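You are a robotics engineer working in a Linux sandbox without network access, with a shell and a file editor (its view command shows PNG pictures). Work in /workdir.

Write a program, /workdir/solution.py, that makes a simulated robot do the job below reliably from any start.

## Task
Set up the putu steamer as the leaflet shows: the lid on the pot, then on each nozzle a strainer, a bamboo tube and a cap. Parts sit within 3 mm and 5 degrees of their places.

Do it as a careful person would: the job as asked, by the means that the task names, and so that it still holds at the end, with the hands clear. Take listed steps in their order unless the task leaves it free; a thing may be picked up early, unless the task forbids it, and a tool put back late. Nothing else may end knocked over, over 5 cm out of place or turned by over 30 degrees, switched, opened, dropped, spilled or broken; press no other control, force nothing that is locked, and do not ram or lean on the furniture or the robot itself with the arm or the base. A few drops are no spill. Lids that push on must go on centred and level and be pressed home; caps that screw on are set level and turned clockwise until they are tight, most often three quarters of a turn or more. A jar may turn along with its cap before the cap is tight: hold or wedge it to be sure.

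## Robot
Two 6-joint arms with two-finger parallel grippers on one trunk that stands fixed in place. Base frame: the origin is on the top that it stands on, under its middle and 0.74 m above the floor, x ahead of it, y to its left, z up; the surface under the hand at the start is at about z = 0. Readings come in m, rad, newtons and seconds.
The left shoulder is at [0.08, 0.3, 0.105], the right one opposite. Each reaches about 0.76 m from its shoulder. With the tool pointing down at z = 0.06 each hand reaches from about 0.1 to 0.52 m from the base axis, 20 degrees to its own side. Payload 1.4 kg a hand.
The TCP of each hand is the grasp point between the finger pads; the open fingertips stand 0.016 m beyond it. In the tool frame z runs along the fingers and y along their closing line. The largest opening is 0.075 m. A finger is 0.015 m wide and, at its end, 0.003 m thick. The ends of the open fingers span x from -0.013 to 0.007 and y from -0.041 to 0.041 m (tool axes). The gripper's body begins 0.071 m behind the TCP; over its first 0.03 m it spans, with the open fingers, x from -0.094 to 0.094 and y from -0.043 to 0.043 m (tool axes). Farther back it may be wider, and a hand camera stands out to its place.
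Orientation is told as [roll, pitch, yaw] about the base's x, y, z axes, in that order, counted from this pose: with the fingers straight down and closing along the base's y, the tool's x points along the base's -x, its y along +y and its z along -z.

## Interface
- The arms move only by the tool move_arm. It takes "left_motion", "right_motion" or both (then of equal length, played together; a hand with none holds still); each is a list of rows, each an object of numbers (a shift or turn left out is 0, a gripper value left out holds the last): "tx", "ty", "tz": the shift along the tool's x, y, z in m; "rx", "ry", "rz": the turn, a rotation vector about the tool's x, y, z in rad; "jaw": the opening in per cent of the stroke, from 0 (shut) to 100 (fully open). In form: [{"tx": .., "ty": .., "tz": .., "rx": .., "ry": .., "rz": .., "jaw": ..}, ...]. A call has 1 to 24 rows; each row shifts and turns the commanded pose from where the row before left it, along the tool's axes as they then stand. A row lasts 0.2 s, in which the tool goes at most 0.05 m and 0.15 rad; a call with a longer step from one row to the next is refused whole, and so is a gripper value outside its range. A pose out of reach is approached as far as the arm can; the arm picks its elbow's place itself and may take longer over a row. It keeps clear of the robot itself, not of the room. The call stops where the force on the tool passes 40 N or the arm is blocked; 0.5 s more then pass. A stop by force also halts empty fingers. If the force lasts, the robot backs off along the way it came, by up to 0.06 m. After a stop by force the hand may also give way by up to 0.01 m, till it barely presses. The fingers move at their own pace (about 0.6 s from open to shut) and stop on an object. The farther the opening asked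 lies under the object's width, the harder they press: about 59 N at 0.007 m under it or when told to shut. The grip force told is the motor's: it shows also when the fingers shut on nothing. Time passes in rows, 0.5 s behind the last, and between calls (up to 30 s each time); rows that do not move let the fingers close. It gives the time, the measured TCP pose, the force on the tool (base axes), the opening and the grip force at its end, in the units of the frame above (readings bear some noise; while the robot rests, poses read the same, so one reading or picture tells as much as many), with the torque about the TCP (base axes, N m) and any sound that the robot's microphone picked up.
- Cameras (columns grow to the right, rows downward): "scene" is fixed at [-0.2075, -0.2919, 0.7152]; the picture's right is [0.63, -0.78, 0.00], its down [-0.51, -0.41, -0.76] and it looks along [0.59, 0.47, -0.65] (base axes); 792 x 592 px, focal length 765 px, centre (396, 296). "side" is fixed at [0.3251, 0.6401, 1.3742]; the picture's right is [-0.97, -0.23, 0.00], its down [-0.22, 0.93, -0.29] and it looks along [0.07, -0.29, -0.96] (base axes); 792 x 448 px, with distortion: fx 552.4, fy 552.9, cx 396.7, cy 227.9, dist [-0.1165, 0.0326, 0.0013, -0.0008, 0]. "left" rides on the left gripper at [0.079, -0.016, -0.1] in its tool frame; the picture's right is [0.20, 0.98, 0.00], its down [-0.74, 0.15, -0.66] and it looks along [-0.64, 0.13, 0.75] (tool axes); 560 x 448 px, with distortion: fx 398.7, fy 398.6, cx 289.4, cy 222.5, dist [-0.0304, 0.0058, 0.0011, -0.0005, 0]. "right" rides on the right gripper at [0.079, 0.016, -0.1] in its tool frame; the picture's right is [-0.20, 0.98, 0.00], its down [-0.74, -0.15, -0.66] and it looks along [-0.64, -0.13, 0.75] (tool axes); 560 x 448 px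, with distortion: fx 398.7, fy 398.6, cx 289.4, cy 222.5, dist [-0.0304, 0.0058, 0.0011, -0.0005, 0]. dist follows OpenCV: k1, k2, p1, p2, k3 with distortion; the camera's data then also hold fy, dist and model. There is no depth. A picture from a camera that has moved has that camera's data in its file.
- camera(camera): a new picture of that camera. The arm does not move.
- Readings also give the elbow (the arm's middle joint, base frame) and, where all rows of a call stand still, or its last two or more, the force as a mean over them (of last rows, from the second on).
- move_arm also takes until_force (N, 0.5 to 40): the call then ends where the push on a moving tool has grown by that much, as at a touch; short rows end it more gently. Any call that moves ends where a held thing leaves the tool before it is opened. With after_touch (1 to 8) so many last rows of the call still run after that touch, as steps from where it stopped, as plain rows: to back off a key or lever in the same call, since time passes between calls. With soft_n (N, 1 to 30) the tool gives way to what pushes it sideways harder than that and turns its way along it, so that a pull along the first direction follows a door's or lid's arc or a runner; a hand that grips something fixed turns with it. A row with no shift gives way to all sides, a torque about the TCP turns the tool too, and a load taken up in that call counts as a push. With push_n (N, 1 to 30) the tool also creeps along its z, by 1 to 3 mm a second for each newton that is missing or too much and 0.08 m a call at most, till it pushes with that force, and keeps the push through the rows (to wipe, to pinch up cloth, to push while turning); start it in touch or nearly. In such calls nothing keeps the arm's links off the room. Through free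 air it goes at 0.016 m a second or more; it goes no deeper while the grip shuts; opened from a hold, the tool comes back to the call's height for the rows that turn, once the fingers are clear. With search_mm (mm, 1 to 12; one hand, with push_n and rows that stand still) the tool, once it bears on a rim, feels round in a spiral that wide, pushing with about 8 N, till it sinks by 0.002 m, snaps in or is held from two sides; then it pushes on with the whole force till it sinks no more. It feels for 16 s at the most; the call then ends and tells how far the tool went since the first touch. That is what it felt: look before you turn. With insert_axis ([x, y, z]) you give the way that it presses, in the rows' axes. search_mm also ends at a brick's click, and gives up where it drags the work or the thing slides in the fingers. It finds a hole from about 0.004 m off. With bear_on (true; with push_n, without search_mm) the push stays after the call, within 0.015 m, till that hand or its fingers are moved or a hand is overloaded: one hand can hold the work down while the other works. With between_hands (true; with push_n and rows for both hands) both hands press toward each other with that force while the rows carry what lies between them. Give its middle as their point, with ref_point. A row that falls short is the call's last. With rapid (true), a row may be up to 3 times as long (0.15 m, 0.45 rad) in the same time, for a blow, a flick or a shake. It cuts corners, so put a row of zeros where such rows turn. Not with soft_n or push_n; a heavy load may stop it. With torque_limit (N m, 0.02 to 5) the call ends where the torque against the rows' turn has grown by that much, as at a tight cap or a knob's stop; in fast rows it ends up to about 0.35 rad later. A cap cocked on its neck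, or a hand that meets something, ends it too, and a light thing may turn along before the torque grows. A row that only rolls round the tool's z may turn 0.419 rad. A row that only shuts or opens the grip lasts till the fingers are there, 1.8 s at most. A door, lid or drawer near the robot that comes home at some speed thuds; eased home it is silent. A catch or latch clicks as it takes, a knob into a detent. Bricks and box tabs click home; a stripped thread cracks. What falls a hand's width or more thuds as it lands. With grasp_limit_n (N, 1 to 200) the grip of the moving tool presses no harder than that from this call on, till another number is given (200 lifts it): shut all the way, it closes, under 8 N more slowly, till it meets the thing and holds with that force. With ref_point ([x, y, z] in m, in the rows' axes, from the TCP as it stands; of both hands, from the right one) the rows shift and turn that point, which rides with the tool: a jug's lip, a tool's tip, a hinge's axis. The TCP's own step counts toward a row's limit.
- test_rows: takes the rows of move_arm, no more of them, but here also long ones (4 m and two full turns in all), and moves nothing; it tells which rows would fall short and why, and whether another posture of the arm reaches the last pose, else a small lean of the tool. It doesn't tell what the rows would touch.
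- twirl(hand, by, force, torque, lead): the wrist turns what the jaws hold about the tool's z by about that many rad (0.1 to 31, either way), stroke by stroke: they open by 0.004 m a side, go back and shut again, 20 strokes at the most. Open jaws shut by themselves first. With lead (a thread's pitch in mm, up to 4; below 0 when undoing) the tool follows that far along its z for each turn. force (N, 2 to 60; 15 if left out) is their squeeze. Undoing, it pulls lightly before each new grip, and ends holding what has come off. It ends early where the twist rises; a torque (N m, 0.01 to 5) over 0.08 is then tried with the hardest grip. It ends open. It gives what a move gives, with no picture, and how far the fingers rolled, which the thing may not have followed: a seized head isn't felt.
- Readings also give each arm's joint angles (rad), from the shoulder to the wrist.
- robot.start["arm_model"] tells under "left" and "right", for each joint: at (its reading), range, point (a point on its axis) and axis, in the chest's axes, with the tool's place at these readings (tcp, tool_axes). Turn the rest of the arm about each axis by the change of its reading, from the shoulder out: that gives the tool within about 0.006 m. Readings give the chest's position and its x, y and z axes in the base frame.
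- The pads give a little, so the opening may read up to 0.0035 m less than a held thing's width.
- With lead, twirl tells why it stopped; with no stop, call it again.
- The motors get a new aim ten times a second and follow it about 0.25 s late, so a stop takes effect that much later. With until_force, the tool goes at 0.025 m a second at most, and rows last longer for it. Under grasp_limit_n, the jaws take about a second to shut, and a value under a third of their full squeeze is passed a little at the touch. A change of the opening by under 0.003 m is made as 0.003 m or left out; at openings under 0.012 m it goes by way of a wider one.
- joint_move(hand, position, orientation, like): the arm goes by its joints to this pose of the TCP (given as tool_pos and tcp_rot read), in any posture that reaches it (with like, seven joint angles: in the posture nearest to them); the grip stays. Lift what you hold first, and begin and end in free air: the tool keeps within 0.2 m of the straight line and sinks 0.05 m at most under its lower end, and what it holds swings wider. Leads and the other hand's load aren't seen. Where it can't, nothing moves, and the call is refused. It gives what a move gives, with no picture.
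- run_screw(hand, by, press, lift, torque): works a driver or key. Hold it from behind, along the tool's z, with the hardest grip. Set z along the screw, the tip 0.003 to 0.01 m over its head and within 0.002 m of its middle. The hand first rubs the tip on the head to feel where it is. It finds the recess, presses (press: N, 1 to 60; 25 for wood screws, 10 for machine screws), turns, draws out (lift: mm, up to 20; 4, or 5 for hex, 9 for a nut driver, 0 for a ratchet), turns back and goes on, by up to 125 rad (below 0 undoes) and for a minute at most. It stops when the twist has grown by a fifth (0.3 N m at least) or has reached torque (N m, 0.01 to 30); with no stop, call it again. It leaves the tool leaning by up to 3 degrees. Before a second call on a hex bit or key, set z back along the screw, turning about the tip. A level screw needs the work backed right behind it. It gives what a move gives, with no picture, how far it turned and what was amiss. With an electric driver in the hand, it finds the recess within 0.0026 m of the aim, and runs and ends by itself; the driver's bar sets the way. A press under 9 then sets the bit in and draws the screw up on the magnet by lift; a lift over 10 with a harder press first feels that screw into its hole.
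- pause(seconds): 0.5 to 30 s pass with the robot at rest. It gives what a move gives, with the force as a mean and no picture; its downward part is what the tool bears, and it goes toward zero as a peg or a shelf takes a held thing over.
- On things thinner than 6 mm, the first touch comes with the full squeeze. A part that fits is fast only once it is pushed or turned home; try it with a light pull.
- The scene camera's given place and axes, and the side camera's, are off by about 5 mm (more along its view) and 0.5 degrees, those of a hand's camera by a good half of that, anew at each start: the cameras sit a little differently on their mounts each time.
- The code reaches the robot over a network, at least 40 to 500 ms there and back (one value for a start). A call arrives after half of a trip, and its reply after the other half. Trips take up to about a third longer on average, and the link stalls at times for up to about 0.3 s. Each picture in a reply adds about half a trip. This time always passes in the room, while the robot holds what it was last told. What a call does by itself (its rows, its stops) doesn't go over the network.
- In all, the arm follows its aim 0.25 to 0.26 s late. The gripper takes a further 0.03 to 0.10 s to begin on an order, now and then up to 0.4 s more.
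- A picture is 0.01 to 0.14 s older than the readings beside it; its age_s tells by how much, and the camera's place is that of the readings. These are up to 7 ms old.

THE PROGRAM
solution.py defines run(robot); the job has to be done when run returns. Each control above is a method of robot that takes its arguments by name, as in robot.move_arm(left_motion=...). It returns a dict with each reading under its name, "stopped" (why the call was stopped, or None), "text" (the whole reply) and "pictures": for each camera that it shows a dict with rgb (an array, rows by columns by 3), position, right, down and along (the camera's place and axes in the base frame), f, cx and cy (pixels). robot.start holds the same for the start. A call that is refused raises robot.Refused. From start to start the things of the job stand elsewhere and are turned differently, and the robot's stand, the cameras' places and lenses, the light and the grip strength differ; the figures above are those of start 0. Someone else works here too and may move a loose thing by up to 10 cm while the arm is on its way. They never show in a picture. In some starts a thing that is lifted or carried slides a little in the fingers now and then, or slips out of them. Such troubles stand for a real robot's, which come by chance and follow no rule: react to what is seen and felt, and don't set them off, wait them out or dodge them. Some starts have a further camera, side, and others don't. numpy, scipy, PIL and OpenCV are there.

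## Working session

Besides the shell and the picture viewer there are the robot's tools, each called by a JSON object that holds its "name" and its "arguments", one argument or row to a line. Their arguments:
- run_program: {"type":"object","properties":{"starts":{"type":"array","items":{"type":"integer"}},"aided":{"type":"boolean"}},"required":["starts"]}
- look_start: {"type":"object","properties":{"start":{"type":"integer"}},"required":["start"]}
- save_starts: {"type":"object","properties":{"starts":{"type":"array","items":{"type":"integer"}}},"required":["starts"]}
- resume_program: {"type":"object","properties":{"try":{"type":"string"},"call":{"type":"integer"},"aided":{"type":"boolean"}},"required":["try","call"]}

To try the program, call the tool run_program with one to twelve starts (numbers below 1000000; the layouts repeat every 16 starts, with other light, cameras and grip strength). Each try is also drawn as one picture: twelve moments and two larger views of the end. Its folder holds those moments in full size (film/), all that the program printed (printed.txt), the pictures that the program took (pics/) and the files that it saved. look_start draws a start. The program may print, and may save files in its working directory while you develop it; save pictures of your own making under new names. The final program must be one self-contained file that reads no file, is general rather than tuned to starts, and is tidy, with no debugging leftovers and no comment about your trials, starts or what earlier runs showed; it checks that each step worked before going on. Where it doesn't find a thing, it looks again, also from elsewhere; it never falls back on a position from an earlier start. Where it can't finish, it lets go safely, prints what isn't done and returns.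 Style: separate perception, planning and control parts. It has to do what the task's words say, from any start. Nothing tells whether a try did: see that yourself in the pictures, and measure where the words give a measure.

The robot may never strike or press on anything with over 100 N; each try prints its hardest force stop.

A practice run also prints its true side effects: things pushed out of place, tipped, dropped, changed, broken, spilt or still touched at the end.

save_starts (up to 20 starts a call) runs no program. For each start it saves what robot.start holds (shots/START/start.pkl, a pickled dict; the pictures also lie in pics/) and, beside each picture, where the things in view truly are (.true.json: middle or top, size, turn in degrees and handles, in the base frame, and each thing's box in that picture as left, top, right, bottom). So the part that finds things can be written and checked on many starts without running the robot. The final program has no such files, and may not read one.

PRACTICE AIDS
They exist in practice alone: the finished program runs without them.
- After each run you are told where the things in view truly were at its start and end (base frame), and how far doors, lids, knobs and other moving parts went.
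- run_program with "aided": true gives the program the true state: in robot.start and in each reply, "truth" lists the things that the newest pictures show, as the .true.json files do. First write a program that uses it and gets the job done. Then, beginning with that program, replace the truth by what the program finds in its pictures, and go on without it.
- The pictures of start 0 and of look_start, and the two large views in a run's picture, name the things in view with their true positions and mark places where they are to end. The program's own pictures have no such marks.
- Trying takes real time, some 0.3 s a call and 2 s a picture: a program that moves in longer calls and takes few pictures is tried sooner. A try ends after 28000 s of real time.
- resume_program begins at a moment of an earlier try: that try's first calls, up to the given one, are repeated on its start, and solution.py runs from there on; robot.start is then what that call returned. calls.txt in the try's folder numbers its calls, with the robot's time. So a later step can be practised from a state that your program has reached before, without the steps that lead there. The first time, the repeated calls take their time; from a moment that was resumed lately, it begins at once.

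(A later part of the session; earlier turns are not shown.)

```bash
cd /workdir/dev; cat src/h_plan.py
```

```text
# ======================================================================================================
# Planning
# ======================================================================================================

TABLE = "table"
TILTS = DEG * np.arange(-45, 56, 5)
HEADINGS = DEG * np.arange(-180, 180, 12)
ROOMY = 18 * MM
CRUISE = 0.095
RAKE = 45 * MM
AWKWARD, HANDY = 2.3, 2.9  # in terms of the worth of a grip, which is 3.4 at best
WALL = Solid(np.array(list(itertools.product((-1.5, 1.5), (0.12, 1), (-1, 2)))))


Plan = collections.namedtuple("Plan", "hand thing grip target")


def grip_pose(heading, tilt):
    """The tool's pose when the ends of its pads close about the z axis and reach down to the origin."""
    on_axis = -3 + 8 * np.clip(tilt / (45 * DEG), -1, 1)
    above_lowest = np.maximum((7 - on_axis) * np.sin(tilt), (-13 - on_axis) * np.sin(tilt))
    pad_end = MM * np.stack(np.broadcast_arrays(on_axis, 0, 16), axis=-1)
    return raised(pose(rotation=tool_rotation(heading, tilt)) @ pose(-pad_end), MM * above_lowest)


def upright_tilt(grip):
    """The tool's tilt at which a thing that it holds in this way stands upright."""
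    return np.arctan2(-grip[..., 2, 0], -grip[..., 2, 2])


def backed_off(tool, handle):
    """The pose from which the open hand comes down on a part, and to which it leaves again."""
    way = [0, 0, 1] - tool[..., :3, 2]
    return shifted(tool, way / np.maximum(way[..., 2:], 1) * (handle.rise + 20 * MM))


def wide_opening(handle):
    return min(handle.width + 24 * MM, FULL_OPENING)


def narrow_opening(handle):
    return handle.width + 12 * MM


class Trouble(Exception):
    """A step can't be done, or didn't go as planned."""


class Seat:
    """Where a part belongs: a pose on the thing that carries it.

    depth: how far the part sinks from where it could first touch; around: what else it comes close to.
    """

    headings = HEADINGS

    def __init__(self, base, offset, depth, around=(), nozzle=None):
        self.base, self.offset, self.depth, self.nozzle = base, pose(offset), depth, nozzle
        self.near = [base, *around]

    def frame(self):
        return self.base.frame() @ self.offset

    @property
    def place(self):
        return self.frame()[:3, 3]

    def tools(self, part, grips, headings):
        """The tool's poses that put a part, held in these ways, on the seat."""
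        return self.frame() @ standing([0, 0, 0], headings) @ grips

    def miss(self, thing):
        """The level shift from the seat to a thing, the thing's height above it, and its lean."""
        local = inverse(self.frame()) @ thing.frame()
        return self.frame()[:3, :2] @ local[:2, 3], local[2, 3], lean_of(local)

    def bears(self, thing):
        """Whether a thing sits in the seat."""
        aside, height, lean = self.miss(thing)
        if thing.part is LID:
            return np.linalg.norm(aside) < 15 * MM and abs(height) < 2.5 * MM and lean < 1.2 * DEG
        return np.linalg.norm(aside) < 3.5 * MM and abs(height) < 2.7 * MM and lean < 4 * DEG


class Spot:
    """A free place on the table, and the lean with which a part is to be put there."""

    near, depth = (TABLE,), 0.0

    def __init__(self, place, lean, headings=HEADINGS):
        self.place, self.lean, self.headings = place, lean, headings

    def tools(self, part, grips, headings):
        """The tool's poses that rest a part, held in these ways, on the spot or bring it as low as the fingers go."""
        first, second = (wrapped(upright_tilt(grips) + lean) for lean in (self.lean, -self.lean))
        turned = tool_rotation(headings, np.where(np.abs(first - 5 * DEG) < np.abs(second - 5 * DEG), first, second))
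        tools = part.resting(self.place, turned @ inverse(grips)[..., :3, :3]) @ grips
        return raised(tools, np.maximum(2 * MM - carry(tools, FINGER_CORNERS[:4])[..., 2].min(axis=-1), 0))


class Planner:
    """Finds grips, viewpoints and ways for one arm that keep clear of all that is known."""

    def __init__(self, world, arm):
        self.world, self.arm = world, arm
        self.chance = np.random.default_rng(0)
        self.whim = 0.0  # how much chance has a say in the choice of a grip
        self.failures = []  # the places at which this arm has failed since the job last got on

    def shuns(self, place):
        return sum(flat_distance(place, failure) < 15 * MM for failure in self.failures) >= 2

    def obstacles(self):
        """For each obstacle: its key, its shape, the pose of the room in its frame, and the margin to keep."""
        world = self.world
        found = [(thing, thing.part, inverse(thing.frame()), (3 if thing.confirmed else 20) * MM)
                 for thing in world.things if thing.carrier is not self.arm]
        found += [(arm, arm.beads(arm.parked), np.eye(4), 25 * MM) for arm in world.arms.values() if arm is not self.arm]
        if world.leaflet is not None:
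            found += [(shape, shape, inverse(world.leaflet), 12 * MM) for shape in (LEAFLET, WALL)]
        return found + [(None, Beads(STAND_BEADS), np.eye(4), 8 * MM)]

    def clearance(self, joints, opening, near=(), load=None, without=None):
        """The room to spare at each of many postures. The fingers may come close to the things in `near`, and
        a load (its part and its poses in the tool's frame) may touch them."""
        centres, radii = self.arm.outline(joints, opening)
        index = np.arange(len(radii))
        fingers, hand = index < 2 * len(FINGER_BEADS), index < 2 * len(FINGER_BEADS) + len(self.arm.model.hand_beads)
        trunk = ~hand & (index < hand.sum() + 7)
        own = np.linalg.norm(centres[:, hand, None] - centres[:, None, trunk], axis=-1) - radii[trunk]
        least = (own.min(axis=-1) - radii[hand]).min(axis=-1) - MM * np.maximum(8 + 10 * np.abs(joints[:, 0]), 14)
        carried = np.zeros(len(radii), bool)
        if load:
            spheres = load[0].beads()
            extra = carry(self.arm.tool(joints) @ load[1], spheres[:, :3])
            own = np.linalg.norm(extra[:, :, None] - centres[:, None, trunk], axis=-1) - radii[trunk]
            least = np.minimum(least, (own.min(axis=-1) - spheres[:, 3]).min(axis=-1) - 5 * MM)
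            centres, radii = np.concatenate([centres, extra], axis=1), np.r_[radii, spheres[:, 3]]
            fingers, trunk = np.pad(fingers, (0, len(spheres))), np.pad(trunk, (0, len(spheres)))
            carried = np.pad(carried, (0, len(spheres)), constant_values=True)
        centres, radii, fingers, carried = centres[:, ~trunk], radii[~trunk], fingers[~trunk], carried[~trunk]
        gaps = [(TABLE, centres[..., 2] - radii, 2 * MM)]
        gaps += [(key, shape.distance(carry(frame, centres)) - radii, margin)
                 for key, shape, frame, margin in self.obstacles() if key is not without or key is None]
        for key, gap, margin in gaps:
            spare = gap - margin
            if key in near:
                spare = np.where(carried | fingers & (gap > -0.5 * MM), np.inf, spare)
            least = np.minimum(least, spare.min(axis=-1))
        return least

    def worth(self, tools, opening, **options):
        """How good each of many rows of tool poses is for the arm: negative where it can't or mustn't take them."""
        joints = self.arm.solve(tools)
        leeway = self.arm.model.leeway(joints).min(axis=-1)
        scores = np.full(len(tools), -1.0)
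        good = leeway > 0.03
        if good.any():
            if options.get("load"):
                part, grips = options["load"]
                options["load"] = part, np.repeat(np.broadcast_to(grips, (len(tools), 4, 4))[good], tools.shape[1], axis=0)
            room = self.clearance(joints[good].reshape(-1, 6), opening, **options).reshape(good.sum(), -1).min(axis=1)
            turned = np.abs(joints[good, 0, 4] - np.pi / 2) + 0.5 * np.abs(joints[good, 0, 5])
            scores[good] = np.where(room < 0, -1, 0.5 + np.sqrt(np.clip(room / ROOMY, 0, 1))
                                    + np.sqrt(np.minimum(leeway[good] / 0.35, 1)) - 0.15 * turned)
        return scores

    def placings(self, thing, handle, target, grips, headings):
        """Tool poses that put a thing, held in these ways, on a seat or a spot, and their worth."""
        tools = target.tools(thing.part, grips, headings)
        options = dict(near=target.near, without=thing)
        going = self.worth(np.stack([tools, raised(tools, target.depth + 15 * MM)], axis=1), handle.width,
                           load=(thing.part, inverse(grips)), **options)
        leaving = self.worth(np.stack([tools, backed_off(tools, handle)], axis=1), narrow_opening(handle), **options)
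        return tools, np.minimum(going, leaving)

    def pickings(self, thing, grips):
        """The worth of taking a thing from where it is in these ways; the camera should keep it in sight."""
        tools = thing.frame() @ grips
        start = backed_off(tools, thing.handle)
        way = np.stack([tools, blend(tools, start, 0.5), start, raised(tools, 25 * MM)], axis=1)
        near = [TABLE] + [other for other in self.world.things
                          if other.part.distance(carry(inverse(other.frame()), thing.position)) < 12 * MM]
        scores = self.worth(way, wide_opening(thing.handle), near=near)
        scores[self.worth(raised(start, 35 * MM)[:, None], wide_opening(thing.handle)) < 0] = -1
        top = thing.position + [0, 0, 2 * thing.part.depth(thing.frame())]
        for poses, gain in ((start, 0.6), (tools, 0.3)):
            lenses, blocked = (poses @ self.arm.lens())[:, :3, 3], np.zeros(len(grips), bool)
            for shape, frame in self.world.bodies(near):
                blocked |= shape.hides(carry(inverse(frame), lenses), carry(inverse(frame), top), 8 * MM)
            scores += gain * (~blocked & (scores > 0))
        return scores

    @staticmethod
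    def grips(thing):
        """The ways to hold a thing, as poses of the tool in its frame; the closing line crosses the thing's axis."""
        headings, tilts = (values.ravel() for values in np.meshgrid(HEADINGS, TILTS))
        if not thing.fallen:
            return raised(grip_pose(headings, tilts), thing.handle.height)
        frame = thing.frame()
        square = np.abs(np.sin(headings) * np.sin(lean_of(frame))) < 0.1
        ends = carry(frame, [0, 0, thing.handle.height])
        ends[2] = max(ends[2] - 10 * MM, thing.position[2] + 2.5 * MM)
        return inverse(frame) @ shifted(grip_pose(headings[square] + bearing(frame[:3, 2]), tilts[square]), ends)

    def grip(self, thing, targets):
        """The best grip for taking a thing and putting it on the first target that allows one: its worth, the
        grip and the target; or None."""
        grips = self.grips(thing)
        taking = self.pickings(thing, grips)
        grips, taking = grips[taking > 0], taking[taking > 0]
        if not len(grips) or self.shuns(thing.position):
            return None
        taking += self.whim * self.chance.random(len(grips)) - 0.8 * np.arccos(-(thing.frame() @ grips)[:, 2, 2].clip(-1, 1))
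        _, examples, kind = np.unique(np.rint(upright_tilt(grips) / (5 * DEG)), return_index=True, return_inverse=True)
        for target in [target for target in targets if not self.shuns(target.place)]:
            headings = np.tile(target.headings, len(examples))
            held = np.repeat(grips[examples], len(target.headings), axis=0)
            putting = self.placings(thing, thing.handle, target, held, headings)[1].reshape(len(examples), -1).max(axis=1)
            if putting.max() > 0:
                scores = np.where(putting[kind] > 0, taking + putting[kind], -np.inf)
                return scores.max(), grips[scores.argmax()], target
        return None

    def ease(self, thing):
        """How well a standing thing could be taken once the steamer is built up, in a grip that suits its top."""
        grips = self.grips(thing)
        with self.world.built_up(thing):
            return self.pickings(thing, grips[np.abs(upright_tilt(grips) - 30 * DEG) < 7 * DEG]).max()

    def room_for(self, thing, places):
        """The gap that a thing would leave to all others at these places on the table."""
        shapes = self.world.bodies([thing]) + [(Beads(STAND_BEADS), np.eye(4))]
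        gaps = [shape.distance(carry(inverse(frame), places * [1, 1, 0] + [0, 0, 0.01])) for shape, frame in shapes]
        return np.min(gaps, axis=0) - thing.part.radius

    def free_places(self, thing, toward):
        """Free places for a thing, the nearest to a point first. They lie among the places where things have
        stood, and so on the table top."""
        hull = ConvexHull(np.array(self.world.footprints)[:, :2], qhull_options="QJ").equations
        places = SEARCH_GRID[(SEARCH_GRID[:, :2] @ hull[:, :2].T + hull[:, 2]).max(axis=1) < 0] * [1, 1, 0]
        room = self.room_for(thing, places)
        order = np.argsort(np.linalg.norm(places - toward, axis=1) - 3 * np.minimum(room, 0.06))
        return places[order[room[order] > 15 * MM]]

    def handiness(self, thing, places):
        """How well a thing could be taken at some places: with room around it, and not too far from an arm."""
        reach = np.min([np.linalg.norm((places - arm.model.origin)[..., :2], axis=-1)
                        for arm in self.world.arms.values()], axis=0)
        return np.minimum(self.room_for(thing, places), 0.06) - np.maximum(np.abs(reach - 0.35) - 0.2, 0)

    def raking(self, thing):
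        """Four poses in which the shut fingers come down beside a thing and move it to a handier place; or None."""
        hooks, frame = thing.part.hooks, thing.frame()
        if abs(np.sin(lean_of(frame))) > 0.3 or self.shuns(thing.position):
            return None
        hook, heading, tilt, sway, roll = (values.ravel() for values in np.meshgrid(
            np.arange(len(hooks)), DEG * np.arange(0, 360, 10), DEG * np.arange(-54, 55, 6),
            DEG * np.arange(-50, 51, 25), [-np.pi / 2, np.pi / 2]))
        behind = carry(standing([0, 0, 0], heading), [1, 0, 0])
        rotations = turn(sway[:, None] * behind) @ tool_rotation(heading, tilt) @ turn_about(2, roll)
        rims = carry(standing(thing.position, yaw_of(frame)), hooks[:, [0, 1, 3]])
        tools = pose(rims[hook] + (hooks[hook, 2:3] + 7 * MM) * behind, rotations) @ pose(MM * np.array([3, 0, -16]))
        goals, drawn = thing.position - RAKE * behind, shifted(tools, -RAKE * behind)
        gains = (self.handiness(thing, goals) - self.handiness(thing, thing.position)) / RAKE
        useful = (gains > 0.3) & (self.room_for(thing, goals) > 5 * MM) & (rotations[:, 2, 2] < -0.55)
        ways = np.stack([raised(tools, 20 * MM), tools, drawn, raised(drawn, 30 * MM)], axis=1)[useful]
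        scores = np.minimum(self.worth(ways[:, :2], 0.0, near=[TABLE, thing]),
                            self.worth(ways[:, 2:], 0.0, near=[TABLE], without=thing))
        if scores.max(initial=-1) < 0:
            return None
        merits = scores + (gains - 2 * np.abs(tilt) - 2 * np.abs(sway))[useful]
        return ways[np.argmax(np.where(scores > 0, merits, -np.inf))]

    def viewpoint(self, targets, weights):
        """The posture, well above the table, from which the hand's camera best sees some points, and how well
        it sees each of them."""
        arm, count = self.arm, 4000
        swing, out = self.chance.uniform(-1.5, 1.5, count), self.chance.uniform(0.15, 0.6, count)
        places = np.c_[out * np.cos(swing), out * np.sin(swing), self.chance.uniform(0.02, 0.22, count)]
        joints = arm.solve(pose(arm.model.origin + places, tool_rotation(swing + self.chance.normal(0, 0.6, count),
                                                                         self.chance.uniform(-0.1, 0.8, count))))
        joints = joints[arm.model.leeway(joints) > 0.1]
        cameras = arm.tool(joints) @ arm.lens()
        seen = carry(inverse(cameras), targets)
        distance = np.linalg.norm(seen, axis=-1)
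        slant = np.abs(seen[..., :2]) / np.maximum(seen[..., 2:], 1e-3) / [0.62, 0.48]
        steepness = (cameras[:, None, 2, 3] - targets[:, 2]) / distance
        quality = (np.clip(4 * (1 - slant.max(axis=-1)), 0, 1) * np.clip(4 * (steepness - 0.3), 0, 1)
                   * np.clip((0.6 - distance) / 0.3, 0, 1))
        effort = 1 - 0.04 * np.abs(joints - arm.joints).sum(axis=1)
        best = np.argsort(-quality @ weights * effort)[:400]
        best = best[(self.clearance(joints[best], arm.opening) > ROOMY)
                    & (self.headroom(joints[best], arm.opening) > CRUISE + 10 * MM)][:30]
        scores = []
        for index in best:
            covers = [(shape, arm.tool(joints[index])) for shape in arm.model.fingers(arm.opening) + [PALM]]
            for shape, frame in covers + self.world.bodies():
                points, eye = carry(inverse(frame), targets), carry(inverse(frame), cameras[index, :3, 3])
                quality[index] *= ~shape.hides(points, eye, 5 * MM) | (shape.distance(points) < 6 * MM)
            scores.append(quality[index] @ weights * effort[index])
        if max(scores, default=0) <= 0:
            raise Trouble(f"the {arm.side} hand finds no place to look from")
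        return joints[best[np.argmax(scores)]], quality[best[np.argmax(scores)]]

    def headroom(self, joints, opening, load=None):
        """How high the hand and its load are above the table at each of many postures."""
        centres, radii = self.arm.outline(joints, opening)
        least = (centres[..., 2] - radii)[:, :2 * len(FINGER_BEADS) + len(self.arm.model.hand_beads)].min(axis=1)
        return np.minimum(least, (self.arm.tool(joints) @ load[1])[:, 2, 3]) if load else least

    def route(self, goal, opening):
        """Postures from the present one to a goal between which the joints can move evenly, and whether the
        way is roomy. The hand climbs over the work and keeps its distance, as far as there is such a way."""
        held = self.world.held(self.arm)
        load = held and (held.part, held.local())
        ends = np.array([self.arm.joints, goal])
        rooms, heights = self.clearance(ends, opening, load=load), self.headroom(ends, opening, load)
        tips = self.arm.tool(ends)[:, :3, 3]

        def clear(joints, climb, widening):
            away = self.arm.tool(joints)[:, None, :3, 3] - tips
            floor = heights - 5 * MM + climb * np.maximum(np.linalg.norm(away[..., :2], axis=-1) - 0.04, 0)
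            wanted = np.minimum(rooms, widening * ROOMY) - 3 * MM + 0.2 * widening * np.linalg.norm(away, axis=-1)
            return ((self.headroom(joints, opening, load) >= np.minimum(floor.min(axis=1), CRUISE))
                    & (self.clearance(joints, opening, load=load) >= np.minimum(wanted.min(axis=1), widening * ROOMY)))

        nodes = np.vstack([ends, self.waypoints(*ends)])
        for demands in ((1.0, 1.0), (0.0, 1.0), (0.0, 0.25)):
            postures = shortest_way(nodes, lambda joints: clear(joints, *demands))
            if postures is not None:
                return postures, demands[1] == 1
        raise Trouble(f"the {self.arm.side} arm finds no clear way")

    def waypoints(self, start, goal):
        """Postures above, around and between two others."""
        found, count = [], 50
        for posture in (start, (start + goal) / 2, goal):
            tool = self.arm.tool(posture)
            rises = self.chance.uniform(0.01, 0.2, (count, 1))
            shifts = rises * ([0, 0, 1] + self.chance.normal(size=(count, 3)) * 0.4)
            turns = 4 * rises * self.chance.random((count, 1)) * -tool[:3, 1] * self.chance.integers(2, size=(count, 1))
            found += [self.arm.solve(pose(tool[:3, 3] + shifts, turn(turns) @ tool[:3, :3])),
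                      self.arm.solve(raised(tool, rises[:6, 0])), posture + self.chance.normal(size=(count, 6)) * 2.5 * rises]
        joints = np.vstack(found)
        joints = joints[self.arm.model.leeway(joints) > 0.05]
        return joints[self.arm.tool(joints)[:, 2, 2] < -0.15]


def shortest_way(nodes, clear):
    """A way from the first of some postures to the second by way of others, or None; `clear` tests postures."""
    @functools.cache
    def passable(first, last):
        return clear(np.linspace(nodes[first], nodes[last], 3 + int(np.abs(nodes[last] - nodes[first]).max() / 0.03))).all()

    if passable(0, 1):
        return nodes[:2]
    nodes = nodes[clear(nodes) | (np.arange(len(nodes)) < 2)]
    lengths = cdist(*[nodes * [1.5, 1.5, 1.2, 0.7, 0.6, 0.4]] * 2)
    costs = 0.05 + lengths + 0.5 * lengths ** 2
    for _ in range(200):
        totals, onward = dijkstra(costs, indices=1, return_predecessors=True)
        if np.isinf(totals[0]):
            break
        way = [0]
        while way[-1] != 1:
            way.append(onward[way[-1]])
        blocked = [pair for pair in zip(way, way[1:]) if not passable(*pair)]
        if not blocked:
            short = [0]
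            while short[-1] != 1:
                short.append(next(node for node in way[::-1] if passable(short[-1], node)))
            return nodes[short]
        for first, last in blocked:
            costs[first, last] = costs[last, first] = 0
    return None
```

```bash
cd /workdir/dev; cat src/a_head.py src/b_parts.py src/c_arm.py
```

```text
"""Sets up a putu steamer: the lid on the pot, then a strainer, a tube and a cap on each nozzle.

Parts of this file: geometry, models of the parts and the arm, perception, planning, control, the job.
Lengths are in metres, angles in radians; a pose is a 4 x 4 matrix.
"""
import collections
import contextlib
import functools
import itertools

import cv2
import numpy as np
from scipy.sparse.csgraph import dijkstra
from scipy.spatial import ConvexHull
from scipy.spatial.distance import cdist
from scipy.spatial.transform import Rotation

MM = 0.001
DEG = np.pi / 180


# ======================================================================================================
# Geometry
# ======================================================================================================

def skew(v):
    """Cross-product matrices of one or many vectors."""
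    v = np.asarray(v, float)
    m = np.zeros(v.shape + (3,))
    m[..., 2, 1], m[..., 0, 2], m[..., 1, 0] = v[..., 0], v[..., 1], v[..., 2]
    return m - np.swapaxes(m, -1, -2)


def turn(vector):
    """Rotation matrices of one or many rotation vectors."""
    k = skew(vector)
    angle = np.linalg.norm(vector, axis=-1)[..., None, None] + 1e-12
    return np.eye(3) + np.sin(angle) / angle * k + (1 - np.cos(angle)) / angle ** 2 * (k @ k)


def turn_about(axis, angle):
    """Rotation matrices about a coordinate axis (0, 1 or 2) for one or many angles."""
    return turn(np.asarray(angle, float)[..., None] * np.eye(3)[axis])


def pose(position=(0, 0, 0), rotation=np.eye(3)):
    position, rotation = np.asarray(position, float), np.asarray(rotation, float)
    result = np.zeros(np.broadcast_shapes(position.shape[:-1], rotation.shape[:-2]) + (4, 4))
    result[..., :3, :3], result[..., :3, 3], result[..., 3, 3] = rotation, position, 1
    return result


def inverse(frame):
    return np.linalg.inv(frame)


def carry(frame, points):
    """Points given in one or many frames, in the frames' parent."""
    origin = frame[..., :3, 3] if np.ndim(points) == 1 else frame[..., None, :3, 3]
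    return np.asarray(points, float) @ np.swapaxes(frame[..., :3, :3], -1, -2) + origin


def nudge(step):
    """The poses of one or many steps [turn, shift]."""
    return pose(step[..., 3:], turn(step[..., :3]))


def step_between(first, second):
    """The step [turn, shift] that leads from one pose to another, in the axes of the first."""
    change = inverse(first) @ second
    return np.concatenate([Rotation.from_matrix(change[..., :3, :3]).as_rotvec(), change[..., :3, 3]], axis=-1)


def blend(first, second, shares):
    """Poses at these shares of the straight way from one pose to another."""
    return first @ nudge(np.asarray(shares, float)[..., None] * step_between(first, second))


def shifted(frame, offset):
    """A pose moved along its parent's axes."""
    return pose(offset) @ frame


def raised(frame, height):
    return shifted(frame, np.asarray(height, float)[..., None] * [0, 0, 1])


def standing(position, yaw=0.0):
    return pose(position, turn_about(2, yaw))


def yaw_of(frame):
    return np.arctan2(frame[1, 0] - frame[0, 1], frame[0, 0] + frame[1, 1])


def lean_of(frame):
    return np.arccos(np.clip(frame[..., 2, 2], -1, 1))


def bearing(vector):
    return np.arctan2(vector[..., 1], vector[..., 0])


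def unit(vector):
    return vector / (np.linalg.norm(vector, axis=-1, keepdims=True) + 1e-12)


def angle_between(first, second):
    return np.arccos(np.clip(unit(first) @ unit(second), -1, 1))


def aligning(first, second):
    """The shortest rotation that takes one direction to another."""
    return turn(unit(np.cross(first, second)) * angle_between(first, second))


def wrapped(angle):
    return (angle + np.pi) % (2 * np.pi) - np.pi


def circle(radius, count, start=0.0):
    angles = start + np.arange(count) * 2 * np.pi / count
    return np.c_[radius * np.cos(angles), radius * np.sin(angles), np.zeros(count)]


def flat_distance(first, second):
    return float(np.hypot(first[0] - second[0], first[1] - second[1]))


# ======================================================================================================
# Models of the parts
# ======================================================================================================

class Solid:
    """The convex hull of some corners."""

    def __init__(self, corners):
        self.planes = np.unique(ConvexHull(corners).equations.round(7), axis=0)

    def distance(self, points):
        """A lower bound of the points' distances; negative inside."""
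        return (points @ self.planes[:, :3].T + self.planes[:, 3]).max(axis=-1)

    def hides(self, points, eye, margin=0.0):
        """Which points lie behind the solid, grown by a margin, for an eye at this place."""
        outside = points @ self.planes[:, :3].T + self.planes[:, 3] - margin
        rate = (eye - points) @ self.planes[:, :3].T
        crossing = -outside / np.where(np.abs(rate) < 1e-12, 1e-12, rate)
        return np.where(rate < 0, crossing, 0).max(axis=1, initial=0) < np.where(rate < 0, 1, crossing).min(axis=1)


class Beads:
    """Spheres, as rows of x, y, z and radius."""

    def __init__(self, spheres):
        self.centres, self.radii = spheres[:, :3], spheres[:, 3]

    def distance(self, points):
        return (cdist(points.reshape(-1, 3), self.centres) - self.radii).min(axis=1).reshape(points.shape[:-1])

    def hides(self, points, eye, margin=0.0):
        ray, centres = points - eye, self.centres - eye
        length = np.linalg.norm(ray, axis=1, keepdims=True)
        along = ray / length @ centres.T
        nearest = np.clip(along, 0, length)
        return ((centres ** 2).sum(axis=1) + nearest * (nearest - 2 * along) < (self.radii + margin) ** 2).any(axis=1)


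class Wire:
    """Straight edges, each given by its two ends in mm."""

    spots = np.zeros((0, 3))

    def __init__(self, edges):
        self.edges = MM * np.array(edges, float)
        self.middle = self.edges.mean(axis=(0, 1))

    def outline(self, eye, spacing):
        points, tangents = [], []
        for first, last in self.edges:
            count = int(np.clip(np.linalg.norm(last - first) / spacing, 2, 40))
            points.append(first + (np.arange(count)[:, None] + 0.5) / count * (last - first))
            tangents.append(np.tile(unit(last - first), (count, 1)))
        return np.vstack(points), np.vstack(tangents)


class Handle:
    """A place to hold a part, in mm: the height that the fingers' ends reach, the part's width there, and how
    far the part may rise above them."""

    def __init__(self, height, width, rise):
        self.height, self.width, self.rise = MM * np.array([height, width, rise], float)


class Part:
    """A kind of part, made of round bodies with upright axes; its origin is the middle of its foot.

    Measures are given in mm and degrees.
    bodies: (x, y, profile) with the profile's (radius, height) from the bottom up;
    rings: (x, y, radius, height) of the circles that show as edges;
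    patch: the lower and upper height of the widest stretch that shows the part's colour;
    spots: the middles of small dark holes;
    support: the least share of the outline that a picture has to bear out;
    handle, waist: where it is held when it stands, and when it has fallen over;
    falls: the leans, each with an outline of its own, at which it stays when it has fallen over;
    hooks: (x, y, radius, height) of the rims at which a fingertip can move it along.
    """

    def __init__(self, name, count, colour, bodies, rings, patch, spots=(), support=0.45, mass=0.0, handle=None,
                 waist=None, falls=(), hooks=()):
        self.name, self.count, self.colour, self.support, self.mass = name, count, colour, support, mass
        self.handle, self.waist, self.falls = handle, waist, DEG * np.array(falls, float)
        self.cones = MM * np.array([(x, y, *low, *high) for x, y, profile in bodies
                                    for low, high in zip(profile, profile[1:]) if high[1] > low[1]], float)
        self.rings = MM * np.array(rings, float)
        self.patch = MM * np.array(patch, float)
        self.spots = MM * np.array(spots, float).reshape(-1, 3)
        self.hooks = MM * np.array(hooks, float).reshape(-1, 4)
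        self.radius = self.cones[:, [2, 4]].max()
        self.height = self.cones[:, 5].max()
        self.middle = np.array([0, 0, self.height / 2])
        self.round = not self.cones[:, :2].any()
        self.overturn = pose(2 * self.middle, turn_about(0, np.pi))

    def depth(self, frame):
        """How far the lowest point lies below the middle, at one or many poses."""
        radii, heights = self.cones[:, 2:].reshape(-1, 2).T
        lean = lean_of(frame)[..., None]
        return (radii * np.sin(lean) - (heights - self.middle[2]) * np.cos(lean)).max(axis=-1)

    def resting(self, place, rotation):
        """The poses in which the part, turned in these ways, rests on these places."""
        centred = pose(rotation=rotation) @ pose(-self.middle)
        return shifted(raised(centred, self.depth(centred)), place)

    def outline(self, eye, spacing):
        """Points and tangents of the edges that an eye at this place (in the part's frame) sees."""
        points, tangents = [], []
        for x, y, radius, height in self.rings:
            around = circle(1.0, 2 * int(np.clip(np.pi * radius / spacing, 5, 70)))
            points.append([x, y, height] + radius * around)
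            tangents.append(around @ skew([0, 0, -1]))
        for x, y, low_radius, low, high_radius, high in self.cones:
            slope = (high_radius - low_radius) / (high - low)
            reach = (low_radius + slope * (eye[2] - low)) / max(np.hypot(eye[0] - x, eye[1] - y), 1e-6)
            count = min(int((high - low) / spacing), 20)
            if abs(reach) >= 1 or count == 0:
                continue
            for side in (1, -1):
                out = circle(1.0, 1, np.arctan2(eye[1] - y, eye[0] - x) + side * np.arccos(reach))[0]
                along = slope * out + [0, 0, 1]
                rise = (np.arange(count) + 0.5) / count * (high - low)
                points.append([x, y, low] + low_radius * out + rise[:, None] * along)
                tangents.append(np.tile(unit(along), (count, 1)))
        points, tangents = np.vstack(points), np.vstack(tangents)
        seen = ~self.hides(points, eye, -0.2 * MM)
        return points[seen], tangents[seen]

    def hides(self, points, eye, margin=0.0):
        """Which points lie behind the part, grown by a margin, for an eye at this place."""
        x, y, low_radius, low, high_radius, high = self.cones.T
        ray = eye - points
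        rise = np.where(np.abs(ray[:, 2:]) < 1e-9, 1e-9, ray[:, 2:])
        ends = (low - max(margin, 0) - points[:, 2:]) / rise, (high + margin - points[:, 2:]) / rise
        first, last = np.clip(np.minimum(*ends), 0, 1), np.clip(np.maximum(*ends), 0, 1)
        slope = (high_radius - low_radius) / (high - low)
        radius, growth = low_radius + margin + slope * (points[:, 2:] - low), slope * rise
        dx, dy = points[:, :1] - x, points[:, 1:2] - y
        a = ray[:, :1] ** 2 + ray[:, 1:2] ** 2 - growth ** 2
        b = dx * ray[:, :1] + dy * ray[:, 1:2] - radius * growth
        c = dx ** 2 + dy ** 2 - radius ** 2
        nearest = np.clip(-b / np.maximum(a, 1e-12), first, last)
        inside = np.minimum.reduce([(a * s + 2 * b) * s + c for s in (first, nearest, last)]) < 0
        return (inside & (last > first)).any(axis=1)

    def distance(self, points):
        """A lower bound of the points' distances; negative inside."""
        x, y, low_radius, low, high_radius, high = self.cones.T
        slope = (high_radius - low_radius) / (high - low)
        out, height = np.hypot(points[..., :1] - x, points[..., 1:2] - y), points[..., 2:]
        beside = np.maximum(out - np.maximum(low_radius, high_radius), 0)
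        beyond = np.maximum(low - height, height - high)
        flank = (out - low_radius - slope * (height - low)) / np.hypot(1, slope)
        return np.maximum(flank, np.where(beyond > 0, np.hypot(beside, beyond), beyond)).min(axis=-1)

    def beads(self):
        """Spheres that cover the part where it may meet something."""
        size = min(self.radius, self.height) / 2
        levels = np.linspace(size, self.height - size, int(self.height / size) - 1)
        ring = circle(self.radius - size, int(2.5 * self.radius / size) + 3)
        return np.array([(x, y, level, 1.15 * size) for x, y, _ in ring for level in levels])


NOZZLES = circle(62.0, 3)[:, :2]
POT = Part("pot", 1, "grey", bodies=[(0, 0, [(100, 0), (100, 75)])], rings=[(0, 0, 100, 75), (0, 0, 98, 75)],
           patch=(75, 75), support=0.55)
LID = Part("lid", 1, "grey",
           bodies=[(0, 0, [(97, 0), (97, 8), (104, 8), (104, 11)]),
                   (0, 0, [(7.9, 11), (11.9, 19.5), (11.9, 34), (9, 37)])]
           + [(x, y, [(17.4, 11), (17.4, 21), (15.4, 23), (4.9, 23), (4.9, 29), (3, 31.2)]) for x, y in NOZZLES],
           rings=[(0, 0, 104, 11), (0, 0, 104, 8), (0, 0, 7.9, 11), (0, 0, 9, 37)]
           + [(x, y, *ring) for x, y in NOZZLES for ring in ((17.4, 21), (15.4, 23), (2.3, 31.25))],
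           patch=(10, 11), mass=0.45, handle=Handle(15, 24, 22), hooks=[(x, y, 4.9, 30) for x, y in NOZZLES])
STRAINER = Part("strainer", 3, "brass", bodies=[(0, 0, [(16, 0), (16, 11.5), (14.5, 13)])],
                rings=[(0, 0, 16, 0), (0, 0, 6.9, 0), (0, 0, 16, 11.5)], patch=(8, 13),
                spots=np.vstack([circle(0, 1), circle(5.5, 6), circle(11, 12)]) + [0, 0, 13.1], mass=0.06,
                handle=Handle(2.5, 32, 10.5), waist=Handle(6, 32, 26), falls=(90,), hooks=[(0, 0, 16, 12)])
TUBE = Part("tube", 3, "bamboo", bodies=[(0, 0, [(23, 0), (23, 80)])],
            rings=[(0, 0, 19.3, 0), (0, 0, 23, 0), (0, 0, 23.2, 39), (0, 0, 23.2, 41), (0, 0, 23, 80), (0, 0, 19.3, 80)],
            patch=(0, 80), mass=0.04, handle=Handle(46, 46, 34), waist=Handle(40, 46, 34), falls=(90,),
            hooks=[(0, 0, 23, 16)])
CAP = Part("cap", 3, "wood",
           bodies=[(0, 0, [(15.5, 0), (17.5, 2.5), (17.5, 8), (23.5, 8), (23.5, 12), (6, 16), (8, 20), (8, 28), (6, 30)])],
           rings=[(0, 0, 15.5, 0), (0, 0, 23.5, 8), (0, 0, 23.5, 12), (0, 0, 8, 28), (0, 0, 6, 30)],
           patch=(8, 12), mass=0.02, handle=Handle(18.5, 16, 11.5), waist=Handle(10, 47, 32), falls=(134, 180),
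           hooks=[(0, 0, 23.5, 12)])
PARTS = (LID, POT, TUBE, CAP, STRAINER)

LEAFLET_FACE = np.array([(-210, -96, 3), (210, -96, 3), (210, 51, 263), (-210, 51, 263)])
LEAFLET_EDGES = Wire(np.stack([LEAFLET_FACE, np.roll(LEAFLET_FACE, 1, axis=0)], axis=1))
LEAFLET = Solid(MM * np.vstack([LEAFLET_FACE, [(-210, 97, 0), (210, 97, 0)]]))


# ======================================================================================================
# Model of the arms
# ======================================================================================================

FULL_OPENING = 0.075
TOOL_DOWN = np.diag([-1.0, 1.0, -1.0])


def tool_rotation(heading, tilt):
    """The tool leaning from straight down towards a heading, with its closing line level."""
    return turn_about(2, heading) @ turn_about(1, -np.asarray(tilt, float)) @ TOOL_DOWN


def beads(first, last, count):
    """Spheres (x, y, z, radius) in a row from one to another, given in mm."""
    return MM * np.linspace(first, last, count)


FINGER_BEADS = np.vstack([  # x, outwards from the pad, z, radius
    beads((5.5, 1.5, 14.5, 1.5), (-11.5, 1.5, 14.5, 1.5), 3),
    beads((5, 2.5, 6, 2.5), (-14, 2.5, 6, 2.5), 3),
    beads((4, 3.5, -4, 3.5), (-17, 3.5, -4, 3.5), 3),
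    beads((2, 5, -15, 5), (-22, 5, -15, 5), 3),
    beads((0, 8, -27, 7.5), (-32, 8, -27, 7.5), 3),
    beads((-2, 11, -40, 10), (-50, 11, -40, 10), 4),
    beads((-5, 14, -55, 13), (-73, 14, -55, 13), 4)])
FINGER_CORNERS = MM * np.array([(7, 0, 16), (7, 3, 16), (-11, 0, 16), (-11, 3, 16), (7, 2, -60), (7, 23, -50),
                                (7, 24, -62), (-66, 2, -60), (-66, 24, -60)])
FINGER_EDGES = np.array([  # the outline of the open left hand's fingers for its own camera, in mm
    [(8.9, -39.5, 8.3), (9.8, -43.0, -14.8)], [(10.0, -44.6, -19.8), (11.4, -55.5, -48.8)],
    [(-12.1, -36.7, 4.6), (-48.4, -38.3, -46.6)], [(8.8, -36.8, 11.1), (8.8, -38.8, 11.1)],
    [(5.7, -36.3, 11.2), (-7.3, -36.8, 10.8)], [(5.9, 41.7, 8.9), (6.5, 45.2, -14.1)],
    [(6.6, 47.7, -19.1), (7.1, 59.0, -48.0)], [(-14.9, 37.6, 5.2), (-44.0, 37.5, -35.8)],
    [(5.8, 39.1, 15.9), (5.7, 41.1, 16.0)]])
PALM = Solid(MM * np.array(list(itertools.product((-94, 10), (-60, 60), (-66, -90)))))
MOTOR_BEADS = np.vstack([beads((x, -32, -77, 18), (x, 32, -77, 18), 3) for x in (-8, -44, -79)]
                        + [beads((-44, 0, -110, 36), (-44, 0, -166, 36), 3)])
STAND_BEADS = np.vstack([beads((0, 0, 15, 55), (0, 0, 60, 50), 2), beads((-10, 0, 100, 30), (-153, 5, 540, 30), 13),
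                         beads((-155, 5, 590, 35), (-158, 5, 680, 45), 3),
                         beads((-112, -20, 655, 62), (-112, 60, 655, 62), 2)]
                        + [beads((x, y - 85, -12, 24), (x, y + 85, -12, 24), 7) for x in (45, 75) for y in (300, -300)])


class ArmModel:
    """Kinematics and outline of one arm. Joint angles are the six that move, from the shoulder on."""

    LOW = np.array([-2.583, -1.536, 0.035, -1.536, 0.035, -2.059])
    HIGH = np.array([3.019, 2.059, 3.054, 1.536, 3.107, 2.059])
    STRAIGHT = np.array([0, 0, 0, 0, np.pi / 2, 0])
    UPPER_ARM, FOREARM, ELBOW_BEND = 0.264, np.hypot(0.06, 0.245), np.arctan2(0.06, 0.245)
    PIVOTS = np.array([(0, 0, 0), (0.02, 0, 0), (0.02, 0, 0.264), (-0.04, 0, 0.509), (-0.04, 0, 0.583),
                       (-0.04, 0, 0.583)])
    WRIST_TO_TOOL = np.array([0.044, 0, 0.1663])
    MASSES = (0, 1.3, 0.9, 0.45, 0.35, 0.55)
    CENTRES = ((0, 0, 0), (0.02, 0, 0.13), (-0.03, 0, 0.385), (-0.04, 0, 0.56), (-0.04, 0, 0.59), (-0.035, 0, 0.66))

    def __init__(self, side):
        self.side, self.sign = side, 1 if side == "left" else -1
        self.origin = np.array([0.06, 0.3 * self.sign, 0.105])
        self.axes = np.array([(0, 0, -self.sign), (0, 1, 0), (0, 1, 0), (0, 1, 0), (-self.sign, 0, 0),
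                              (0, 0, -self.sign)], float)
        camera = (87, -16 * self.sign, -110)
        self.hand_beads = np.vstack([MOTOR_BEADS, beads((0, -5 * self.sign, -110, 7), (*camera, 7), 5)[:-1],
                                     beads((*camera, 14), (*camera, 14), 1)])
        self.link_beads = [beads((0, 0, -85, 42), (15, 0, 0, 45), 3),
                           beads((20, 0, 55, 36), (20, 0, 210, 36), 4),
                           np.vstack([beads((20, 0, 264, 50), (-35, 0, 310, 46), 2),
                                      beads((-40, 0, 365, 33), (-40, 0, 465, 33), 3)]),
                           beads((-40, 0, 509, 42), (-100, 0, 580, 42), 3)]

    def links(self, joints):
        """How each of the six links has moved from where it is in the straight, upright arm."""
        turns = turn((np.asarray(joints) - self.STRAIGHT)[..., None] * self.axes)
        moves = pose(self.PIVOTS - np.einsum("...jab,jb->...ja", turns, self.PIVOTS), turns)
        frames = [pose(self.origin)]
        for joint in range(6):
            frames.append(frames[-1] @ moves[..., joint, :, :])
        return frames[1:]

    def tool(self, joints):
        return self.links(joints)[5] @ pose(self.PIVOTS[5] + self.WRIST_TO_TOOL)

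    def solve(self, tool):
        """Joint angles for one or many tool poses, with the elbow up; NaN where out of reach."""
        wrist = carry(tool, -self.WRIST_TO_TOOL) - self.origin
        swing = np.arctan2(wrist[..., 1], wrist[..., 0])
        local = turn_about(2, -swing) @ tool[..., :3, :3]
        yaw = np.arcsin(np.clip(local[..., 1, 2], -1, 1))
        pitch = np.arctan2(local[..., 0, 2], local[..., 2, 2]) % (2 * np.pi)
        out = np.hypot(wrist[..., 0], wrist[..., 1]) - 0.02 - 0.074 * np.sin(pitch)
        up = wrist[..., 2] - 0.074 * np.cos(pitch)
        cosine = (out ** 2 + up ** 2 - self.UPPER_ARM ** 2 - self.FOREARM ** 2) / (2 * self.UPPER_ARM * self.FOREARM)
        bend = np.arccos(np.where(np.abs(cosine) <= 1, cosine, np.nan))
        shoulder = np.arctan2(out, up) - np.arctan2(self.FOREARM * np.sin(bend),
                                                    self.UPPER_ARM + self.FOREARM * np.cos(bend))
        elbow = bend + self.ELBOW_BEND
        rest = turn_about(0, yaw) @ turn_about(1, -pitch) @ local
        return np.stack([-self.sign * swing, shoulder, elbow, pitch - shoulder - elbow, np.pi / 2 + self.sign * yaw,
                         -self.sign * np.arctan2(rest[..., 1, 0], rest[..., 0, 0])], axis=-1)

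    def leeway(self, joints):
        """How far the joints are from their stops and from postures in which the arm steers badly."""
        low = np.maximum(self.LOW, [-2.3, -0.9, self.ELBOW_BEND + 0.1, -9, 0.4, -9])
        high = np.minimum(self.HIGH, [2.3, 9, 2.95, 9, np.pi - 0.4, 9])
        wrist = carry(self.links(joints)[4], self.PIVOTS[4]) - self.origin
        swing = -self.sign * joints[..., 0]
        out = wrist[..., 0] * np.cos(swing) + wrist[..., 1] * np.sin(swing)
        return np.nan_to_num(np.minimum(np.minimum(joints - low, high - joints).min(axis=-1), 5 * (out - 0.08)), nan=-1)

    def torques(self, joints, load):
        """The joints' torques from the arm's weight and a mass at the tool."""
        frames = self.links(joints)
        mass, moment, torques = load, load * carry(frames[5], self.PIVOTS[5] + self.WRIST_TO_TOOL), []
        for joint in range(5, -1, -1):
            frame = frames[joint]
            mass, moment = mass + self.MASSES[joint], moment + self.MASSES[joint] * carry(frame, self.CENTRES[joint])
            twist = np.cross(moment - mass * carry(frame, self.PIVOTS[joint]), [0, 0, -9.81])
            torques.insert(0, (twist * (frame[..., :3, :3] @ self.axes[joint])).sum(axis=-1))
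        return np.stack(torques, axis=-1)

    def finger_beads(self, opening):
        return np.vstack([(FINGER_BEADS + [0, opening / 2, 0, 0]) * [1, side, 1, 1] for side in (1, -1)])

    def fingers(self, opening):
        return [Solid((FINGER_CORNERS + [0, opening / 2, 0]) * [1, side, 1]) for side in (1, -1)]

    def outline(self, joints, opening):
        """Spheres that cover the fingers, the rest of the hand and the links: centres and radii."""
        frames = self.links(joints)
        groups = [(self.tool(joints), np.vstack([self.finger_beads(opening), self.hand_beads]))]
        groups += list(zip(frames, self.link_beads))
        return (np.concatenate([carry(frame, spheres[:, :3]) for frame, spheres in groups], axis=-2),
                np.concatenate([spheres[:, 3] for _, spheres in groups]))
```

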